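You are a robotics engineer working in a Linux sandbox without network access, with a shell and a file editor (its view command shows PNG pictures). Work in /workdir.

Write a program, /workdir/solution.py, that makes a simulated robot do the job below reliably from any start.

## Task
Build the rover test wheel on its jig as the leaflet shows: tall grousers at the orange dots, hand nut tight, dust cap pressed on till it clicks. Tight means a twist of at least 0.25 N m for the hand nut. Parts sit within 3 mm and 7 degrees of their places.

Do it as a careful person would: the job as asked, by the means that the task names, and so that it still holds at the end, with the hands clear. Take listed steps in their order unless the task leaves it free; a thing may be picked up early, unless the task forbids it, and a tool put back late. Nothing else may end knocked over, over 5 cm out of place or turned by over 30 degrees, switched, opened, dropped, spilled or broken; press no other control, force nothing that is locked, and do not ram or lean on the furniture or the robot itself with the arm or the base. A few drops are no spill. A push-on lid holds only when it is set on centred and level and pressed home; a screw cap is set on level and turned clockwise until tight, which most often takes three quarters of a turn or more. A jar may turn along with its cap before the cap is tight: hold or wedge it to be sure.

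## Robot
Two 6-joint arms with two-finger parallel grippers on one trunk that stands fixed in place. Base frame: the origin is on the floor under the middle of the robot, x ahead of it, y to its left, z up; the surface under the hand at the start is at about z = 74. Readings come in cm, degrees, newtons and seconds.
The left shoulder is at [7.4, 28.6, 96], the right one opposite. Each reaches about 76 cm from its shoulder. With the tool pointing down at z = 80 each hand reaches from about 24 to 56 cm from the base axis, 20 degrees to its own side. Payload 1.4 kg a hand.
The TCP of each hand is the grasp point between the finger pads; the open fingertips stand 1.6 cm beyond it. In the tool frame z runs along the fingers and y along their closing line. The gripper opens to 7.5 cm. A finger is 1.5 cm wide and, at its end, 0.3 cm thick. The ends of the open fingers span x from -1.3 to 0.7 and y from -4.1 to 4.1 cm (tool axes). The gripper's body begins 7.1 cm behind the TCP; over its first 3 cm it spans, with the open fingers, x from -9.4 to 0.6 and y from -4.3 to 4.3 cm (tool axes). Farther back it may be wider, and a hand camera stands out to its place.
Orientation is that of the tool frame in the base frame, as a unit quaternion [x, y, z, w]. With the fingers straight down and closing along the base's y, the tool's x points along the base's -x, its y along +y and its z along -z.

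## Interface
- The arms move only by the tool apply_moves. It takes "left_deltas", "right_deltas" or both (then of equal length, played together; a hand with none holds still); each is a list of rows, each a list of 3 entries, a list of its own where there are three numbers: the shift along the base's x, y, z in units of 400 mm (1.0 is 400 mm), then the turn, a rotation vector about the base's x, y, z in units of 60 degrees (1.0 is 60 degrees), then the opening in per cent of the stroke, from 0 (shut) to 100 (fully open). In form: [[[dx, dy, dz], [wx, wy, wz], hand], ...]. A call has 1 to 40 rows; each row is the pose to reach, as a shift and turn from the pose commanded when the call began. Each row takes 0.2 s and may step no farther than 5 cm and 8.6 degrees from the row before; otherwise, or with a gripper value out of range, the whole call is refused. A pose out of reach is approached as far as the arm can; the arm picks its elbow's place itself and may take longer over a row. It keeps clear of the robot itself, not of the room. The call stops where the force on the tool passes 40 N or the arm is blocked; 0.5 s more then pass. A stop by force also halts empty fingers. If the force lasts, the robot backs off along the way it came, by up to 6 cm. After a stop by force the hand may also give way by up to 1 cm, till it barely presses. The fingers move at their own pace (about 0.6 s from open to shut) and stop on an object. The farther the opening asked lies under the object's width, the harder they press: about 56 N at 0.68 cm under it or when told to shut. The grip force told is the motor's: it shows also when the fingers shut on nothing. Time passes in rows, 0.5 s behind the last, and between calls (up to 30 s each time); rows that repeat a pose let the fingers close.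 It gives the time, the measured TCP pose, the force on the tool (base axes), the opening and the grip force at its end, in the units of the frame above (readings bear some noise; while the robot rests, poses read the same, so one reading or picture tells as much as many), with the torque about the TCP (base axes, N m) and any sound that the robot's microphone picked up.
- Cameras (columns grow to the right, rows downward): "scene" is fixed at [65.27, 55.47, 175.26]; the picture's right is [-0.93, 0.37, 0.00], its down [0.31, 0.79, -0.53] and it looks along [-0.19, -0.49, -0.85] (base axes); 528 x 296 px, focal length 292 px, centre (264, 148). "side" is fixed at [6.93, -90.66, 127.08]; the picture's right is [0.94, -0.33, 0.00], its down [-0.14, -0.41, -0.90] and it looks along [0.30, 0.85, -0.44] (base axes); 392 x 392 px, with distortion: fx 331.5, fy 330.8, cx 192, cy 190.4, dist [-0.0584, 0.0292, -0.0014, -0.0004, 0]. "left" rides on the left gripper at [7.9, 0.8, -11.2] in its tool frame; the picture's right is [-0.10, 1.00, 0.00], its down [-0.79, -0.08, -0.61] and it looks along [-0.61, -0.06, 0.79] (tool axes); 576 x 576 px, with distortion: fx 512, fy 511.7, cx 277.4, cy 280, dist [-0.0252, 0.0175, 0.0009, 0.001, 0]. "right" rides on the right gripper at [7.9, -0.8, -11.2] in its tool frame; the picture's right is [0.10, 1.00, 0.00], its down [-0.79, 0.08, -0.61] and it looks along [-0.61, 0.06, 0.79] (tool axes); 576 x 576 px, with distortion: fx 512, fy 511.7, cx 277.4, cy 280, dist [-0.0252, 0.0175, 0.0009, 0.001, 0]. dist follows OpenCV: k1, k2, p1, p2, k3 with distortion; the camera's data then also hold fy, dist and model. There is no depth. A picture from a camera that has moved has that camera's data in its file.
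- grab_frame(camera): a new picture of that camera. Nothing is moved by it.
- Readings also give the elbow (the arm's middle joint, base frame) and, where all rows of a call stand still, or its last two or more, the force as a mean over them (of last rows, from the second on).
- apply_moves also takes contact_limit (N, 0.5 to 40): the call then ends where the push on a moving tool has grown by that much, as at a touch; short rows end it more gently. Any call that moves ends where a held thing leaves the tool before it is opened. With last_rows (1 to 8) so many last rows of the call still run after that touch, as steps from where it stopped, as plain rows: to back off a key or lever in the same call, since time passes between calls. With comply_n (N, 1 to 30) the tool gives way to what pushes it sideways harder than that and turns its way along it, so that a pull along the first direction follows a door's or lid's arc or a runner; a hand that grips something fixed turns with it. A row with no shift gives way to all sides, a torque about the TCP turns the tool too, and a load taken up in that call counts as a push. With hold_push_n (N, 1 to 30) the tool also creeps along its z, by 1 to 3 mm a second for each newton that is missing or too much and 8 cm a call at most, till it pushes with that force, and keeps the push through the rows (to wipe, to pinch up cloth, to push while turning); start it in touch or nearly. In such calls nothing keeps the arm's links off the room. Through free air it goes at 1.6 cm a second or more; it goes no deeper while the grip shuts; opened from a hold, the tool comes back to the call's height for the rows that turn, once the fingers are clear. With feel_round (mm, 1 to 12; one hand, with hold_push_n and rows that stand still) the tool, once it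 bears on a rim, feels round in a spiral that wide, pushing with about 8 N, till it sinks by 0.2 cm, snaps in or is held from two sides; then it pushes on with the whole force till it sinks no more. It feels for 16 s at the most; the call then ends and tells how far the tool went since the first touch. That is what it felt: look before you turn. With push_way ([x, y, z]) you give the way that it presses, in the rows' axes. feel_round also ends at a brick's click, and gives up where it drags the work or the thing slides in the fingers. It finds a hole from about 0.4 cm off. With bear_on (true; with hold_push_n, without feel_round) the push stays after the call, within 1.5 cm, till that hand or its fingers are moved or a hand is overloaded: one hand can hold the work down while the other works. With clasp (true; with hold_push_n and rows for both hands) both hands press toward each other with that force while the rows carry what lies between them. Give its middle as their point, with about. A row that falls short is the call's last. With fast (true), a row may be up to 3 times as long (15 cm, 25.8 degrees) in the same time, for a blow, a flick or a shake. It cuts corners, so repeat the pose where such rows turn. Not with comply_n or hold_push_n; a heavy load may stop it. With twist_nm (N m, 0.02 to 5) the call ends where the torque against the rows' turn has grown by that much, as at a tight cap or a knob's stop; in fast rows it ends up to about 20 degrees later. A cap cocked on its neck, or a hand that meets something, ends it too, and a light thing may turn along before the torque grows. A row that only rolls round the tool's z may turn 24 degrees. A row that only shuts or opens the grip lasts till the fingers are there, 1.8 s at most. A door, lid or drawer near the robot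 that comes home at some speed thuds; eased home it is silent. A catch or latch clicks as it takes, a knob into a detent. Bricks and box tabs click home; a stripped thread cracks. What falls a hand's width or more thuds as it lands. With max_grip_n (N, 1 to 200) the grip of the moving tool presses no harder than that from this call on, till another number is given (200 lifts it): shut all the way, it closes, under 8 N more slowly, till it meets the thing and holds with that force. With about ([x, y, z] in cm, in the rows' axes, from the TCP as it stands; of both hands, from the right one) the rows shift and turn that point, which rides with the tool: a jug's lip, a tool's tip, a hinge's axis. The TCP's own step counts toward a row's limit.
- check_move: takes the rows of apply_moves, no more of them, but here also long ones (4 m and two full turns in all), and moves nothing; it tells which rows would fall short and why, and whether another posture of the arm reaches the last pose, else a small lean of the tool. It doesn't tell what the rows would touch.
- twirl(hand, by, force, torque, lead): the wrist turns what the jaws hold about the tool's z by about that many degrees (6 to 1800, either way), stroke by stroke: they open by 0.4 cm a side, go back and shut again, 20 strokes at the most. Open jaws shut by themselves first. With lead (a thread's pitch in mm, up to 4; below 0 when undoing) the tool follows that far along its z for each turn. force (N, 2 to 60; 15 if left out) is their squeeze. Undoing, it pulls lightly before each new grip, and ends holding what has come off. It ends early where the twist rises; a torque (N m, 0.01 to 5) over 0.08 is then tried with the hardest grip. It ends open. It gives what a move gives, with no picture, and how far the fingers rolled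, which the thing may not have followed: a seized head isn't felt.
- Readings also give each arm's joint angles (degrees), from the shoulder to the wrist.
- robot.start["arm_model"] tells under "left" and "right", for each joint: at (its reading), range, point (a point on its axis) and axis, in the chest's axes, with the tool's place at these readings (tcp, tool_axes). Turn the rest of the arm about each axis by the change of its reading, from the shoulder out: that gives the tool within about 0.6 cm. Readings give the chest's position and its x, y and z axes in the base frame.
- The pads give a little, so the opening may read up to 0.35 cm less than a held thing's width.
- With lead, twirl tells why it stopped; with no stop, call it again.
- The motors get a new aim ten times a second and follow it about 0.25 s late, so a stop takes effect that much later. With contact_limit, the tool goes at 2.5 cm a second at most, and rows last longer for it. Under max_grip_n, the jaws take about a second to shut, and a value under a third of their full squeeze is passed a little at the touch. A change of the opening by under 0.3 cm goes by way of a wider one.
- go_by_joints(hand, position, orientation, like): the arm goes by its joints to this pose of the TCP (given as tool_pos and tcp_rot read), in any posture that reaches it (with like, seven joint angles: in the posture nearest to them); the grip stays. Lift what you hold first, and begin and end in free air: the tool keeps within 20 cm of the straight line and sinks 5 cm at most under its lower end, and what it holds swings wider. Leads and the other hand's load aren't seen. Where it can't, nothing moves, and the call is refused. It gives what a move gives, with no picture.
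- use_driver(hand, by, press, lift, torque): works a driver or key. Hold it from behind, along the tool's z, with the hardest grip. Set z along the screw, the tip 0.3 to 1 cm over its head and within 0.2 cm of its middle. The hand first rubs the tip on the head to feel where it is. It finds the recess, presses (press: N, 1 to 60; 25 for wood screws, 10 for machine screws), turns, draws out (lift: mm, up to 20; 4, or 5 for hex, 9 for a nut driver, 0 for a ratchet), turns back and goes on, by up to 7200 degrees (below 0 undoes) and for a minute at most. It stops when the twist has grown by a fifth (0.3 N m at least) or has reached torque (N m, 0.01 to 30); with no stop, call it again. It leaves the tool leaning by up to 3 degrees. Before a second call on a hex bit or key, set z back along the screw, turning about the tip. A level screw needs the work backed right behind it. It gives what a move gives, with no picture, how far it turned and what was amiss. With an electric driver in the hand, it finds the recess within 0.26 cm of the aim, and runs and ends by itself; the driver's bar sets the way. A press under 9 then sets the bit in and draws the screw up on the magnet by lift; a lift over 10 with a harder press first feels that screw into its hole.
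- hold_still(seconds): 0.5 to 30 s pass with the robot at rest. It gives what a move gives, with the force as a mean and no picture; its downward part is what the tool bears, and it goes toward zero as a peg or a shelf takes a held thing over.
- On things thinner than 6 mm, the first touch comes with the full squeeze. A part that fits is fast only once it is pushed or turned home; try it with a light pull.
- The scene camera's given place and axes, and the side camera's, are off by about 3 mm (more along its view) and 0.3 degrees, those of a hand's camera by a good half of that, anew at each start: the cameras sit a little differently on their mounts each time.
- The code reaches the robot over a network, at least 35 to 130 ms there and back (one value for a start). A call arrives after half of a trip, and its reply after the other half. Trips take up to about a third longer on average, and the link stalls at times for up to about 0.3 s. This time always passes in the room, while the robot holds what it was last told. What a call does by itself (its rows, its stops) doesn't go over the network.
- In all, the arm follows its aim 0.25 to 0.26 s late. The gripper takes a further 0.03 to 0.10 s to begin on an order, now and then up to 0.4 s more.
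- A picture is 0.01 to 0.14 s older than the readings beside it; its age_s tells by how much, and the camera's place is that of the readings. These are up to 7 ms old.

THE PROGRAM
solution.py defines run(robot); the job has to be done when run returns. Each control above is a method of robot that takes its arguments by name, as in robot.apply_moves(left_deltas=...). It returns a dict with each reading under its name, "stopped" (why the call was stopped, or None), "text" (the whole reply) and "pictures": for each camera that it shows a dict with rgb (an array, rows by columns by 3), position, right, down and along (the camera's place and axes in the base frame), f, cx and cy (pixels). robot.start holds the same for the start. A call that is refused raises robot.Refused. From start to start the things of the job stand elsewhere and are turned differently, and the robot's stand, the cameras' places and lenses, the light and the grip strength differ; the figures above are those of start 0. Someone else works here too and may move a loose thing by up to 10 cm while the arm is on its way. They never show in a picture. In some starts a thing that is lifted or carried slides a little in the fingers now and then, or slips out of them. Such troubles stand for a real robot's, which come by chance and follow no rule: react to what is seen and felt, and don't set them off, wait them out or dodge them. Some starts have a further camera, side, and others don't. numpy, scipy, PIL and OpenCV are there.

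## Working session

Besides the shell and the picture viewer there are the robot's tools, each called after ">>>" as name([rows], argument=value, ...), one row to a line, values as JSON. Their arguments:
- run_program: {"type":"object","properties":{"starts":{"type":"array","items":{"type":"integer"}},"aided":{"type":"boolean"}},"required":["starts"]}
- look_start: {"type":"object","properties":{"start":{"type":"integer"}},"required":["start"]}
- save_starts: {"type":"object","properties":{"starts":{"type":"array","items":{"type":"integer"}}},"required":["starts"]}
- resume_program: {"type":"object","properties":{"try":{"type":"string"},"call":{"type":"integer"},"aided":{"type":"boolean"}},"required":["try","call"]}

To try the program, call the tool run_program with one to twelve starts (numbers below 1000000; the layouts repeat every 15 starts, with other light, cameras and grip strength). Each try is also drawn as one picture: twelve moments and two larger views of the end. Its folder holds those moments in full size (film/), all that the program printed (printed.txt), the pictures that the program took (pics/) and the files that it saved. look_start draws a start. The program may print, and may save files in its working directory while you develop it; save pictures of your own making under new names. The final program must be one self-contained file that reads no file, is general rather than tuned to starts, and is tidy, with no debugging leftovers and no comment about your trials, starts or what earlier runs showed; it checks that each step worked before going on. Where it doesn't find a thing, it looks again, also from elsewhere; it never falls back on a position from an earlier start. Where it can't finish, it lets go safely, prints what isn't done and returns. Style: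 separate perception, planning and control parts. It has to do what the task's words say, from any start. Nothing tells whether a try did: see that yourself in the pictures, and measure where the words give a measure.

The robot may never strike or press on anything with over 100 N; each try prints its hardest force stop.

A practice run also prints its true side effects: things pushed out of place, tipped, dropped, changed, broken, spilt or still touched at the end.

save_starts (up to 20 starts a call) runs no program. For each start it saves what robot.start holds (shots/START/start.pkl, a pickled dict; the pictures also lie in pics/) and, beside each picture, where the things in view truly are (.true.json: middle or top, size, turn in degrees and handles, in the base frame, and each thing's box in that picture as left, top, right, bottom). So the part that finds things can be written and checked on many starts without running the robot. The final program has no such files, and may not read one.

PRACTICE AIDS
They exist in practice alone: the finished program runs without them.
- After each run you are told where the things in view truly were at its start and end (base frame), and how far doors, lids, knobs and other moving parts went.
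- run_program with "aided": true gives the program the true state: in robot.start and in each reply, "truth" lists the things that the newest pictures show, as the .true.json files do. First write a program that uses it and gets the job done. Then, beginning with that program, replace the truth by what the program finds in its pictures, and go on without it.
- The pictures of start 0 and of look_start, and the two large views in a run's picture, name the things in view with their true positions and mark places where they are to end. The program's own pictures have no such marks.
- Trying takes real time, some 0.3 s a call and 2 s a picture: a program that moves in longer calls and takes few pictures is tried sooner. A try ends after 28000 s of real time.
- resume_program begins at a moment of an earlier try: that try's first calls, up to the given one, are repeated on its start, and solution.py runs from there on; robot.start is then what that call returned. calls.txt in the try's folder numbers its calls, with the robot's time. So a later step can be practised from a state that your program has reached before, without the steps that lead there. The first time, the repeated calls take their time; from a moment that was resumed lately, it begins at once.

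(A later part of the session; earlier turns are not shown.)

```bash
cd /workdir && cat src/h_task.py
```

```text
# ======================================================================================
# The task: getting about and finding things
# ======================================================================================

FULL_GRIP = 200


class Workplace:
    """The robot at its bench: it knows where things are and gets its hands there."""

    SURVEY_VIEWS, SEARCH_VIEWS = 14, 30

    def __init__(self, robot):
        self.link = Link(robot)
        jig_pose = self.rough_jig_pose()
        self.calibration = Calibration(robot.start, jig_pose)
        self.bench = Bench(jig_pose)
        self.eyes = Eyes(self.calibration, self.bench)
        self.arms = [Arm(self.link, side, self.calibration) for side in SIDES]
        self.planner, self.lookout = Planner(self.bench, self.arms), None
        self.empty = {shape: list(seats) for shape, seats in STEPS.items()}

    @property
    def wanted(self):
        return {shape: len(seats) for shape, seats in self.empty.items()}

    def rough_jig_pose(self):
        """The likeliest place of the jig in any camera's picture."""
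        chart, guesses = Chart((22, 78), (-40, 40), 0.5), []
        pictures = self.link.readings["pictures"]
        for again, camera in itertools.product((False, True), ("scene", "left", "right", "side")):
            if camera in pictures:
                view = View(self.link.picture(camera) if again else pictures[camera])
                guesses += guess_flat(view, JIG, chart, MAT_Z, count=1)
                if guesses and guesses[-1][0] > 0.55:
                    break
        if not guesses:
            raise Trouble("the jig is not to be seen")
        return max(guesses, key=lambda guess: guess[0])[1]

    def travel(self, arm, tool, opening=None):
        """Takes a hand to a pose by a free way, with the other arm out of the way."""
        self.park(self.planner.other(arm))
        cramped = opening is not None and self.planner.room_at(arm, arm.tool, opening) < 0
        self.go(arm, arm.reachable(tool), None if cramped else opening)
        if cramped:
            arm.set_opening(opening)

    def go(self, arm, goal, opening=None, ignore=(), onward=(), trust=1.0):
        width = arm.opening if opening is None else max(opening, arm.opening)
        path, room = self.planner.route(arm, goal, width, ignore)
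        arm.go(goal, path, np.maximum(1.4 * room, 1.5), opening, onward, trust)

    def park(self, arm):
        home = np.array([20.0 * SIDES[arm.side], 2, -2, 75, 0, 0])
        if norm(arm.joints - home) > 10:
            self.go(arm, home)

    def nearest_arm(self, point):
        return min(self.arms, key=lambda arm: norm(arm.chain.base[:2, 3] - point[:2]))

    def view_from(self, arm, tool):
        """A view from the empty hand at a pose, or from as far as it gets."""
        with contextlib.suppress(Trouble):
            self.travel(arm, tool, STROKE)
        return arm.look()

    def face(self, arm, thing, away, choice):
        """Turns a hand's camera on a thing; later choices look from other sides. Tells whether it could."""
        tools = self.planner.viewpoints(arm, thing.middle, away, tilt=-25)
        if not len(tools):
            return False
        corners = np.unique(thing.shape.corners.round(1), axis=0)
        others = [other for other in self.bench.things if other is not thing]
        shown = np.array([in_sight(eye, thing, corners, others, 0.0).mean() for eye in (tools @ arm.camera)[:, :3, 3]])
        tools = tools[shown >= 0.8 * shown.max()]
        self.travel(arm, self.planner.spread_out(arm, tools[:25], choice + 1)[-1], None if arm.held else STROKE)
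        return True

    def calibrate(self, arm):
        """Learns an arm's errors from views of the bare jig."""
        sighted, camera = 0, None
        for away in (31, 38, 27):
            tools = self.planner.viewpoints(arm, self.bench.jig.pose[:3, 3] + (0, 0, 4), away, tilt=-20)
            tools = tools[tools[:, 2, 3] > MAT_Z + STUD_TOP + 4]
            for tool in self.planner.spread_out(arm, tools[:60], 4) if len(tools) else ():
                view = self.view_from(arm, tool)
                if camera is None:
                    camera = camera_on_hand(view)
                    arm.camera = view.camera = arm.camera if camera is None else camera
                    self.calibration.place(view)
                if self.eyes.sight_jig(view):
                    sighted += 1
                    self.eyes.sight_holders(view)
            if sighted >= 3:
                return
        if not sighted:
            raise Trouble(f"the {arm.side} hand's camera does not find the jig")

    def roam(self, count, place=None):
        """So many views of the bench, one by one; the first ones show the place, if one is given."""
        for arm, tool in itertools.islice(self.lookout.tour(place), count):
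            view = self.view_from(arm, tool)
            self.eyes.sight_holders(view)
            yield view

    def survey(self):
        """Learns the arms' errors, looks over the whole bench and takes stock of the loose parts."""
        for arm in self.arms[::-1]:
            self.calibrate(arm)
        self.lookout, views = Lookout(self.planner), []
        for view in self.roam(self.SURVEY_VIEWS):
            for fit in (self.eyes.spot_flat(view, shape) for shape in (DRUM, COVER)):
                if fit and fit.seen > 0.5:
                    self.eyes.learn_level(view, fit)
            views.append(view)
        for view in views:
            self.calibration.place(view)
        self.eyes.reseat()
        self.eyes.take_stock(views, self.wanted)
        note("survey", [(shape.name, len(self.bench.find(shape))) for shape in STEPS if self.missing(shape)])
        self.search(STEPS)

    def missing(self, shape):
        return len(self.bench.find(shape)) < self.wanted[shape]

    def search(self, shapes, place=None):
        """Looks for the parts of these shapes that are missing, first round the place, if one is given."""
        views = self.roam(self.SEARCH_VIEWS, place)
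        while any(map(self.missing, shapes)) and (view := next(views, None)):
            for shape in filter(self.missing, shapes):
                self.eyes.sight_kind(view, shape)
            note("search", [(shape.name, len(self.bench.find(shape))) for shape in shapes if self.missing(shape)])

    def standing(self, arm, thing, highest, expected=0.0):
        """How much higher than expected a part stands on the jig, seen from here or from elsewhere; or None."""
        heights = []
        for choice in range(4):
            arm = self.nearest_arm(thing.middle) if choice else arm
            with contextlib.suppress(Trouble):
                if choice == 0 or self.face(arm, thing, 22, choice - 1):
                    view = arm.look()
                    self.eyes.sight_wheel(view)
                    height = self.eyes.sight_seated(view, thing, highest)
                    heights += [] if height is None else [height - expected]
            if len(heights) > 1 or (heights and heights[0] < SEATED):
                break
        return min(heights, default=None)


# ======================================================================================
# The task: the nut
# ======================================================================================

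class NutDriver:
    """Turns the nut down with one hand, stroke by stroke, and measures the twist that it bears."""

    # The running grip slips before the twist can do harm. The twist aimed at leaves room for the joints' friction.
    RUNNING_GRIP, SNUG_TWIST, TIGHT_TWIST = 40, 0.15, 0.55
    MOST_TURNS, MOST_TRIES = 12, 6

    def __init__(self, place, nut):
        self.place, self.nut = place, nut
        self.arm, self.grip, self.first, self.last = place.planner.best_stroke()
        self.height, self.snug, self.idle = THREAD_LENGTH, False, [0.12]

    @property
    def axis(self):
        return self.place.bench.jig.pose[:3, 3]

    @property
    def yaw(self):
        return self.first + wrap(yaw_of(self.arm.tool @ inv(self.grip.pose)) - self.first + 90) - 90

    @property
    def twist(self):
        return self.arm.twist(self.axis) - np.median(self.idle)

    def tool(self, yaw, lift=0.0):
        return shift(*self.axis) @ shift(z=NUT_Z + self.height + lift) @ turn(Z, yaw) @ self.grip.pose

    def swing(self, start, end, lift):
        yaws = np.linspace(start, end, 3 + int(abs(end - start) / 8))
        return list(self.arm.reachable([self.tool(yaw, lift) for yaw in yaws]))

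    def reach_down(self):
        """Brings the open fingers down beside the nut, by sight."""
        arm, eyes = self.arm, self.place.eyes
        self.place.travel(arm, self.tool(self.first, 2.8), self.grip.opening)
        view = arm.look()
        eyes.sight_wheel(view)
        height = eyes.sight_seated(view, self.nut, STUD_TOP - NUT_Z)
        self.height = self.height if height is None else max(height, 0.0)
        note(" screw", arm.side, self.first, self.last, tilt_of(self.grip.pose), self.height)
        hover = self.tool(self.first, 1.5)
        arm.go(arm.reachable(hover), onward=arm.straight(hover, self.tool(self.first), 0.6), trust=0.5)

    def take_hold(self, force):
        self.arm.set_opening(0.0, max_grip_n=force)
        if not self.grip.holds(self.arm.opening):
            raise Trouble("the fingers missed the nut")

    def run_down(self):
        """Turns the nut through a stroke, or till it is snug."""
        self.take_hold(self.RUNNING_GRIP)
        try:
            self.arm.follow(self.swing(self.yaw, self.last, -0.25), trust=0.0, twist_nm=self.SNUG_TWIST)
        except Stopped:
            self.snug = True
            return
        self.snug = self.twist > self.SNUG_TWIST
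        if not self.snug:
            self.idle.append(self.arm.twist(self.axis))
        note("  stroke", self.height, self.arm.twist(self.axis), (inv(self.place.bench.jig.pose) @ self.arm.tool @ inv(self.grip.pose))[:3, 3], self.arm.reading("grip_force"))

    def twist_home(self):
        """Turns the snug nut on, little by little. Gives the twist if it gets tight, else None."""
        self.take_hold(FULL_GRIP)
        twists = []
        for yaw in np.arange(self.yaw - 2, self.last, -2.0):
            self.arm.follow([self.arm.reachable(self.tool(yaw, -0.1))] * 2, trust=0.0)
            twists.append(self.twist)
            note("  twist", yaw, twists[-1], self.arm.reading("ft_torque"), self.arm.reading("grip_force"))
            # One reading may be far too high, so the twist has to last for three steps.
            if len(twists) >= 3 and min(twists[-3:]) >= self.TIGHT_TWIST:
                return min(twists[-3:])
            if len(twists) >= 6 and np.median(twists[-3:]) < self.SNUG_TWIST:
                self.snug = False
                break
        return None

    def swing_back(self):
        yaw = self.yaw
        self.height = max(self.height - THREAD_PITCH * (self.first - yaw) / 360, 0.0)
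        rows = [self.arm.reachable(self.tool(yaw))] * 2 + self.swing(yaw, self.first, 0.1)
        self.arm.follow(rows, self.grip.opening, trust=0.5)

    def screw(self):
        self.reach_down()
        for _ in range(math.ceil(360 * self.MOST_TURNS / (self.first - self.last))):
            if not self.snug:
                self.run_down()
            if self.snug and self.yaw > self.last + 14:
                twist = self.twist_home()
                if twist:
                    return twist
            if self.snug or self.yaw < self.last + 30:
                self.swing_back()
        raise Trouble("the nut does not get tight")

    def tighten(self):
        """Gives the twist (N m) that the tight nut has borne."""
        for tries_left in reversed(range(self.MOST_TRIES)):
            try:
                return self.screw()
            except Trouble as trouble:
                note("TROUBLE", trouble)
                if not tries_left:
                    raise
            finally:
                self.arm.follow([self.arm.joints] * 2, self.grip.opening, trust=0.0)
                self.arm.lift(4.0)


# ======================================================================================
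# The task: the leaflet's steps
# ======================================================================================

class Job(Workplace):
    """Takes the parts up one by one, puts them on the jig and sees that they are there."""

    MOST_SETBACKS, MOST_RECOVERIES = 8, 6
    # The camera is least sure of depth, so a part is tried this far beyond its seat along the line of sight.
    GROUSER_AIMS, AXLE_AIMS = (0.04, 0.2, -0.13, 0.04, 0.3), (0.0, -0.25, 0.25)

    def __init__(self, robot):
        super().__init__(robot)
        self.twist, self.doubts = None, []

    # ----- taking parts up and setting them down

    def inspect(self, move):
        """Looks at the part of a transfer from close by, till it is seen where the hand expects it."""
        arm, thing = move.arm, move.source.thing
        room = self.planner.room_at(arm, thing.pose @ move.taken, move.grip.opening, [thing])
        for _ in range(3):
            expected = thing.pose
            self.travel(arm, self.planner.look_before(arm, expected @ move.taken, thing), STROKE)
            view = arm.look()
            self.eyes.sight_holders(view)
            if thing not in self.eyes.sight_kind(view, thing.shape, thing.middle):
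                self.bench.forget(thing)
                raise Trouble(f"the {thing.shape.name} is not where it was")
            change = offset(inv(expected) @ thing.pose)
            note("pick", arm.side, thing.shape.name, thing.middle, "change", change, "cost", move.cost, "seat" if move.target.seat else "stage")
            if self.planner.room_at(arm, thing.pose @ move.taken, move.grip.opening, [thing]) < min(room - 0.25, 0.1):
                raise Trouble(f"the {thing.shape.name} has moved")
            if norm(change[:3]) < 2.0 and norm(change[3:]) < 15:
                return

    def reach_for(self, move):
        """Brings the fingers down beside the part of a transfer, where it is seen to lie. Gives by how much they miss."""
        self.inspect(move)
        arm, thing, grip = move.arm, move.source.thing, move.grip
        grasp = thing.pose @ move.taken
        hover, low = (shift(*way_up(grasp, move.source.sheltered) * z) @ grasp for z in (move.source.rise, 0.7))
        descent = arm.straight(hover, low, 1.2) + arm.straight(low, shift(z=-grip.press) @ grasp, 0.35)
        arm.set_opening(grip.opening)
        self.go(arm, arm.reachable(hover), None, [thing], descent, trust=0.0)
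        miss = (inv(arm.tool) @ grasp @ shift(*PAD))[:3, 3] - PAD
        if norm(miss) > 1.0:
            raise Trouble(f"the fingers do not get down to the {thing.shape.name}")
        return miss

    def shove(self, move):
        """Pushes the part of a transfer over the mat, and finds it again."""
        self.reach_for(move)
        arm, thing = move.arm, move.source.thing
< truncated lines 321-324 >
...e)
        self.search([thing.shape], arm.tool[:3, 3])

    def pick(self, move):
        """Takes up the part of a transfer."""
        miss = self.reach_for(move)
        arm, thing, grip = move.arm, move.source.thing, move.grip
        arm.set_opening(0.0, max_grip_n=FULL_GRIP)
        note(" miss", miss, "width", arm.opening, grip.width)
        self.bench.forget(thing)
        if not grip.holds(arm.opening):
            raise Trouble(f"the fingers missed the {thing.shape.name}")
        arm.held, arm.bearing = Thing(thing.shape, shift(miss[X], 0, miss[Z]) @ inv(grip.pose)), True
        arm.lift(move.source.rise, move.source.sheltered)
        self.check_held(arm, grip)

    def check_held(self, arm, grip):
        """Sees how the held part sits in the fingers. Gives the view, and the part as it blocks the sight."""
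        view = arm.look()
        if not grip.holds(arm.opening):
            raise Trouble(f"the {arm.held.shape.name} has slipped out of the fingers")
        self.eyes.sight_held(view, arm.held)
        return view, [Thing(arm.held.shape, view.tool @ arm.held.pose)]

    def release(self, arm, grip, rise, resting=True):
        """Lets the held part go and draws the hand up."""
        if resting:
            arm.set_bearing(False)
        arm.set_opening(grip.opening)
        arm.held = None
        with contextlib.suppress(Stopped):
            arm.lift(rise)

    def set_down(self, arm, grip, goal):
        """Sets the held part down at a pose on the bench."""
        self.travel(arm, shift(z=3.0) @ self.planner.resting_tool(arm, grip, goal))
        self.eyes.sight_holders(*self.check_held(arm, grip))
        tool = self.planner.resting_tool(arm, grip, goal)
        hover, rest = shift(z=1.5) @ tool, shift(z=-0.3) @ tool
        arm.go(arm.reachable(hover), onward=arm.straight(hover, rest, 0.5), trust=0.0)
        note(" set down", offset(inv(goal) @ arm.tool @ arm.held.pose))
        self.bench.loose.append(Thing(arm.held.shape, shift(*(arm.tool @ arm.held.pose - goal)[:2, 3]) @ goal))
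        self.release(arm, grip, 4.0)

    def pull_out(self, arm, height, sheltered, straight):
        """Lifts a hand that may be caught. Unless it has to go straight, it may tilt, which spares the arm's reach."""
        if straight:
            arm.lift(height, sheltered)
        else:
            goal = np.clip(self.planner.raised(arm, arm.joints, height), arm.chain.LOW + 1, arm.chain.HIGH - 1)
            arm.follow(arm.timed(np.linspace(arm.joints, goal, 8), 0.8), trust=0.5)

    def recover(self, move):
        """Frees the hand after a transfer has failed; a part that it still holds is set down."""
        arm = move.arm
        sheltered = move.source.sheltered and arm.tool[Z, 3] < MAT_Z + DRUM_Z + 2
        for attempt in range(1, self.MOST_RECOVERIES + 1):
            try:
                if not (arm.held and move.grip.holds(arm.opening)):
                    arm.held = None
                    arm.set_opening(max(move.grip.opening, arm.opening))
                    self.pull_out(arm, 4.0, sheltered, attempt % 2)
                    return
                foot = transform(arm.tool @ arm.held.pose, arm.held.shape.corners)[:, Z].min()
                on_jig = norm((arm.tool - self.bench.jig.pose)[:2, 3]) < 12
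                height = max(MAT_Z + STUD_TOP + 1 - foot, 0.5) if on_jig else 2.0
                self.pull_out(arm, height, sheltered, attempt % 2)
                self.set_down(arm, move.grip, self.planner.refuge(move) if attempt < 4 else move.origin)
                return
            except Trouble as trouble:
                note("TROUBLE", trouble)
                if attempt == self.MOST_RECOVERIES:
                    raise

    # ----- putting parts on the jig

    def approach(self, move):
        """Brings the held part over its seat, and both into sight. The spacer and the drum may hide the jig."""
        arm, seat = move.arm, move.target.seat
        for choice in range(3):
            if choice and self.face(arm, self.bench.landmark, 26, choice - 1):
                self.eyes.sight_wheel(*self.check_held(arm, move.grip))
            hover = shift(z=seat.clear) @ self.bench.seat_pose(seat) @ move.twin @ inv(arm.held.pose)
            # Till the wheel is seen from there, the hand may be lower than it seems.
            higher = shift(z=0.8) @ hover
            self.travel(arm, higher if self.planner.room_at(arm, higher, arm.opening) > 0 else hover)
            if self.eyes.sight_wheel(*self.check_held(arm, move.grip)) or seat.shape in (SPACER, DRUM):
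                return

    def align(self, move, beyond):
        """Lines the held part up by sight, so far beyond its seat. Gives the pose that it is aimed at."""
        arm, seat = move.arm, move.target.seat
        self.approach(move)
        for count in range(5):
            if count == 1:
                self.eyes.sight_wheel(*self.check_held(arm, move.grip))
            goal = self.bench.seat_pose(seat) @ move.twin
            if count < 2: truly(self, arm, goal)
            goal = shift(*beyond * unit((goal - arm.tool @ arm.camera)[:2, 3])) @ goal
            if self.planner.room_at(arm, shift(z=move.target.drop) @ goal @ inv(arm.held.pose), arm.opening) < -0.3:
                raise Trouble(f"the {seat.shape.name} sits badly in the fingers")
            hover = shift(z=seat.clear) @ goal
            error = offset(inv(hover) @ arm.tool @ arm.held.pose)
            note("  err", error)
            if norm(error[:2]) < seat.play and norm(error[3:]) < 1.5:
                break
            arm.go(arm.reachable(hover @ inv(arm.held.pose)), trust=0.6)
        return goal

    def lower(self, arm, goal, height, step, trust=0.0):
        """Lowers the held part toward a height over the goal."""
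        wanted = shift(z=height) @ goal
        arm.slide(wanted @ inv(arm.held.pose), step, trust)
        note(" lower", height, offset(inv(wanted) @ arm.tool @ arm.held.pose))

    def feel(self, arm, goal, height, radii):
        """Circles round the goal with a light push, so that the held part may slip into its guide."""
        angles = np.arange(0, 1080, 45.0)
        circles = [shift(radius * math.cos(angle * RAD), radius * math.sin(angle * RAD), height)
                   for radius, angle in zip(np.linspace(*radii, len(angles)), angles)]
        tools = np.array(circles + [shift(z=height)] * 2) @ goal @ inv(arm.held.pose)
        arm.follow(list(arm.reachable(tools)), trust=0.0)
        note(" FEEL", radii, offset(inv(shift(z=height) @ goal) @ arm.tool @ arm.held.pose))

    def sink(self, arm, goal, height, step, enough, feeling=True):
        """Lowers the held part toward a height, feeling about if need be. Tells whether it got low enough."""
        def sunk():
            error = (arm.tool @ arm.held.pose - goal)[:3, 3]
            return self.link.clicked or (error[Z] < enough and norm(error[:2]) < 0.6)

        self.lower(arm, goal, height, step)
        for radii in ((0.25, 0.5), (0.5, 0.8)) if feeling else ():
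            if not sunk():
                reached = (arm.tool @ arm.held.pose - goal)[Z, 3]
                self.feel(arm, goal, max(height, reached - 1.0), radii)
                if height < reached - 1.0:
                    self.lower(arm, goal, height, step)
        return sunk()

    def enter(self, arm, seat, goal):
        """Lowers the held part into the mouth of its guide. Tells whether it went in."""
        if seat.clear > seat.entry + 2:
            self.lower(arm, goal, seat.entry + 0.8, 1.2, trust=0.7)
        slotted = seat.shape in GROUSERS
        sunk = self.sink(arm, goal, seat.entry - 1.2, 0.4, seat.entry - 0.6, feeling=not slotted)
        outside = slotted and (inv(self.bench.seat_pose(seat)) @ arm.tool @ arm.held.pose)[X, 3] > 0.35
        return sunk and not outside

    def insert(self, move):
        """Threads the held part on to its guide and takes it down to where it is let go."""
        arm, seat, drop = move.arm, move.target.seat, move.target.drop
        self.link.sounds.clear()
        for beyond in self.GROUSER_AIMS if seat.shape in GROUSERS else self.AXLE_AIMS:
            goal = self.align(move, beyond)
            if self.enter(arm, seat, goal):
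                if seat.shape is CAP:
                    if self.click_home(arm):
                        return
                elif self.sink(arm, goal, drop or -0.4, 0.9, drop + 1.0 if drop else SEATED):
                    return
            arm.lift(max(seat.clear - (arm.tool @ arm.held.pose - goal)[Z, 3], 0.5))
        raise Trouble(f"the {seat.shape.name} does not go in")

    def click_home(self, arm):
        """Presses the held cap down, harder and harder, till it clicks. Tells whether it did."""
        for force in range(4, 29, 4):
            if self.link.clicked or not arm.press(force):
                break
            note(" press", force, (inv(self.bench.jig.pose) @ arm.tool @ arm.held.pose)[:3, 3], tilt_of(arm.tool @ arm.held.pose), arm.reading("ft_force"))
        arm.press(0.0)
        return self.link.clicked

    def work_down(self, move):
        """Takes hold of a part that has stuck where it was let go, and works it down."""
        arm, grip, drop = move.arm, move.grip, move.target.drop
        goal = self.bench.seat_pose(move.target.seat) @ move.twin
        self.travel(arm, shift(z=drop + 3.0) @ goal @ grip.pose, grip.opening)
        arm.slide(shift(z=drop) @ goal @ grip.pose, 0.8)
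        arm.set_opening(0.0, max_grip_n=FULL_GRIP)
        arm.held, arm.bearing = Thing(move.target.seat.shape, inv(grip.pose)), False
        try:
            self.feel(arm, goal, drop - 0.5, (0.3, 0.1))
        finally:
            self.release(arm, grip, 4.0)

    def mount(self, move):
        """Brings the held part to its seat and sees that it is there."""
        arm, seat, drop = move.arm, move.target.seat, move.target.drop
        self.insert(move)
        self.release(arm, move.grip, min(seat.clear - drop, 7.0), resting=not drop)
        thing = Thing(seat.shape, self.bench.jig.pose @ seat.pose, seat.pose)
        self.bench.mounted.append(thing)
        expected = THREAD_LENGTH if seat.shape is NUT else 0.0
        height = self.standing(arm, thing, seat.entry, expected)
        note(" STANDING", height)
        if height is None:
            self.eyes.fallen.add(seat.shape)
            self.search([seat.shape], thing.middle)
            if not self.missing(seat.shape):
                self.bench.mounted.remove(thing)
                raise Trouble(f"the {seat.shape.name} has fallen off")
        self.empty[seat.shape].remove(seat)
        if height is not None and height > SEATED and seat.shape is not CAP:
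            with contextlib.suppress(Trouble):
                self.work_down(move)
            height = self.standing(arm, thing, seat.entry, expected)
            note(" STANDING", height)
        if height is None or height > SEATED:
            self.doubts.append(f"a {seat.shape.name} is not seen to sit in its place")

    def tighten(self):
        nut = self.bench.find(NUT, self.bench.mounted)[0]
        driver = NutDriver(self, nut)
        self.twist = driver.tighten()
        height = self.standing(driver.arm, nut, STUD_TOP - NUT_Z)
        note(" STANDING", height)
        if height is None or height > SEATED:
            self.doubts.append("the hand nut is tight, but not seen to be down on the washer")

    # ----- the leaflet

    def carry_out(self, move):
        """Makes a transfer. Tells whether it went well; if not, the hand is freed and the part is looked for."""
        try:
            if isinstance(move, Shove):
                self.shove(move)
            elif move.target.seat:
                self.pick(move)
                self.mount(move)
            else:
                self.pick(move)
                self.set_down(move.arm, move.grip, move.target.pose @ move.twin)
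            return True
        except Trouble as trouble:
            note("TROUBLE", trouble)
            place = move.arm.tool[:3, 3]
            self.planner.shun(move)
            self.eyes.fallen.add(move.source.thing.shape)
            self.recover(move)
            self.search([move.source.thing.shape], place)
            return False

    def install(self, shape):
        """Fills all seats for parts of one shape."""
        setbacks = 0
        while self.empty[shape]:
            if setbacks > self.MOST_SETBACKS:
                raise Trouble(f"the {shape.name} does not get to its place")
            if not self.bench.find(shape):
                self.search([shape], self.bench.jig.middle)
            if not self.bench.find(shape):
                raise Trouble(f"no {shape.name} is to be found")
            move = self.planner.next_transfer(self.empty[shape])
            if move is None:
                # No grip suits the parts as they are thought to lie, so they are looked at afresh.
                note("TROUBLE no grip")
                place = self.bench.find(shape)[0].middle
                for thing in self.bench.find(shape):
                    self.bench.forget(thing)
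                self.search([shape], place)
                setbacks += 2
            elif self.carry_out(move):
                setbacks = 0 if move.target.seat else setbacks + 0.5
            else:
                setbacks += 1

    def build(self):
        self.survey()
        for shape in STEPS:
            self.install(shape)
            if shape is NUT:
                self.tighten()

    def withdraw(self):
        """Takes both hands clear. A part that is still held is lowered on to what lies below it."""
        for arm in self.arms:
            if arm.held:
                foot = transform(arm.tool @ arm.held.pose, arm.held.shape.corners)[:, Z].min()
                with contextlib.suppress(Trouble):
                    arm.slide(shift(z=MAT_Z - foot) @ arm.tool, 0.5, contact_limit=15)
                arm.set_opening(min(arm.opening + 1.5, STROKE))
                arm.held = None
            for rise in (0.0, 8.0):
                with contextlib.suppress(Trouble):
                    if rise:
                        arm.lift(rise)
                    self.park(arm)
                    break

    def report(self):
        undone = [f"{count} x {shape.name} not fitted" for shape, count in self.wanted.items() if count]
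        undone += ["the hand nut is not tight"] * (self.twist is None) + self.doubts
        if undone:
            return "Not done: " + "; ".join(undone) + "."
        return f"The wheel is built: the hand nut bore {self.twist:.2f} N m and the dust cap clicked."


def run(robot):
    try:
        job = Job(robot)
    except Trouble as trouble:
        print(f"Not done: the wheel is not begun, since {trouble}.")
        return
    try:
        job.build()
    except Trouble as trouble:
        print(f"Stopped: {trouble}.")
    finally:
        job.withdraw()
        print(job.report())
```

```bash
cd /workdir && awk '/^\[27[5-9] |^\[2[89][0-9] |^\[3[0-3][0-9] /' runs/027_start45/notes.txt | cut -c1-200 | grep -v "  err\| lower" | tail -60
```

```text
[275 t612 cpu138] DROP short grouser 4 [ 36.81 -15.65  97.09] jig [45.49 -1.74] [([32.4, -12.1, 77.8], 0)]
[275 t612 cpu138] TROUBLE injected
[279 t619 cpu139]     surprise 0.27
[279 t619 cpu139]   holders 0.98 169.00 [ 0.    0.01  0.    0.01 -0.01  0.01]
[279 t619 cpu140] search []
[279 t619 cpu140] snap 279
[281 t624 cpu140]   holders 0.97 31.00 [-0.02 -0.03 -0.04 -0.04  0.04 -0.01]
[281 t624 cpu144] pick right short grouser [ 32.43 -12.15  77.7 ] change [-0.05  0.01 -0.06  0.17  0.14 -1.15] cost 0.66 seat
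[284 t633 cpu144]  miss [-0.01  0.07 -0.02] width 2.00 2.10
[286 t634 cpu145]   held 0.88 95.00 [ 0.01 -0.08  0.06  0.06 -0.    0.37]
[288 t639 cpu145]   held 0.92 99.00 [ 0.01 -0.04 -0.02  0.21 -0.08  0.26]
[288 t639 cpu145]   wheel 0.98 173.00 20
[288 t639 cpu145]     surprise 0.62
[288 t639 cpu145]   TRUE-mine [0.02 0.   0.02] z 87.80 tilt 0 cam [ 0.04 -0.78 -0.63]
[293 t645 cpu145]   wheel 0.97 169.00 20
[293 t645 cpu145]     surprise 0.63
[293 t645 cpu146]   seated short grouser (1.0, 58.0, array([-0.01, -0.01,  0.04,  0.22,  0.06,  0.55]))
[293 t645 cpu146]  STANDING 0.04
[293 t645 cpu152] snap 293
[295 t656 cpu153]   holders 0.00 0.00 [-0.  0.  0.  0.  0.  0.]
[295 t656 cpu153] pick right hand nut [ 41.3  -20.07  76.06] change [ 0.   -0.    0.05  0.07 -0.07 -0.  ] cost 0.11 stage
[298 t663 cpu153]  miss [-0.2  -0.07  0.02] width 3.83 3.93
[300 t664 cpu153]   held 1.00 155.00 [ 0.1   0.   -0.03 -0.05 -0.37  0.15]
[302 t668 cpu153]   held 0.94 146.00 [-0.03 -0.    0.02  0.06  0.22 -0.4 ]
[302 t668 cpu153]   holders 0.00 0.00 [-0.  0.  0.  0.  0.  0.]
[303 t671 cpu153]  set down [-0.1   0.1   0.05  0.18 -0.22  0.24]
[308 t682 cpu157]   holders 0.00 0.00 [-0.  0.  0.  0.  0.  0.]
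[308 t682 cpu158] pick right short grouser [ 47.2  -16.13  75.47] change [   1.8     0.51    0.13    0.34    0.18 -147.71] cost -1.84 stage
[308 t682 cpu158] TROUBLE the short grouser has moved
[310 t685 cpu159] snap 310
[312 t691 cpu160]   holders 0.00 0.00 [-0.  0.  0.  0.  0.  0.]
[312 t691 cpu160] pick right short grouser [ 47.2  -15.85  75.41] change [  1.68  -0.42   0.    -0.3   -0.66 147.51] cost 1.19 stage
[312 t691 cpu160] TROUBLE the short grouser has moved
[316 t704 cpu166]   holders 0.00 0.00 [-0.  0.  0.  0.  0.  0.]
[316 t704 cpu167] pick right short grouser [ 47.23 -16.07  75.73] change [   1.63    0.8     0.02    0.13    0.33 -147.8 ] cost -1.59 stage
[316 t704 cpu167] TROUBLE the short grouser has moved
[318 t706 cpu167] snap 318
[320 t711 cpu167]   holders 0.00 0.00 [-0.  0.  0.  0.  0.  0.]
[320 t711 cpu168] pick right short grouser [ 47.11 -15.93  75.42] change [  1.89  -0.22  -0.12  -0.18  -0.17 147.82] cost 2.21 stage
[320 t711 cpu168] TROUBLE the short grouser has moved
[324 t724 cpu174]   holders 0.00 0.00 [-0.  0.  0.  0.  0.  0.]
[324 t724 cpu175] pick right short grouser [ 47.21 -16.16  75.47] change [   1.7     0.55    0.11    0.16    0.37 -147.47] cost -1.77 stage
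[324 t724 cpu175] TROUBLE the short grouser has moved
[326 t727 cpu176] snap 326
[328 t733 cpu177]   holders 0.00 0.00 [-0.  0.  0.  0.  0.  0.]
[328 t733 cpu177] pick right short grouser [ 47.23 -15.88  75.41] change [  1.68  -0.43   0.02  -0.09  -0.43 147.51] cost 1.20 stage
[328 t733 cpu177] TROUBLE the short grouser has moved
[332 t745 cpu183]   holders 0.00 0.00 [-0.  0.  0.  0.  0.  0.]
[332 t745 cpu184] pick right short grouser [ 47.2  -16.05  75.69] change [   1.69    0.77   -0.03    0.1     0.34 -148.  ] cost -1.60 stage
[332 t745 cpu184] TROUBLE the short grouser has moved
[334 t748 cpu184] snap 334
[336 t752 cpu184]   holders 0.00 0.00 [-0.  0.  0.  0.  0.  0.]
[336 t752 cpu185] pick right short grouser [ 47.25 -15.93  75.35] change [  1.91  -0.19   0.05   0.24  -0.81 148.23] cost 2.23 stage
[336 t752 cpu185] TROUBLE the short grouser has moved
[338 t755 cpu185] GIVE UP the short grouser does not get to its place
[339 t759 cpu185] snap 339
```

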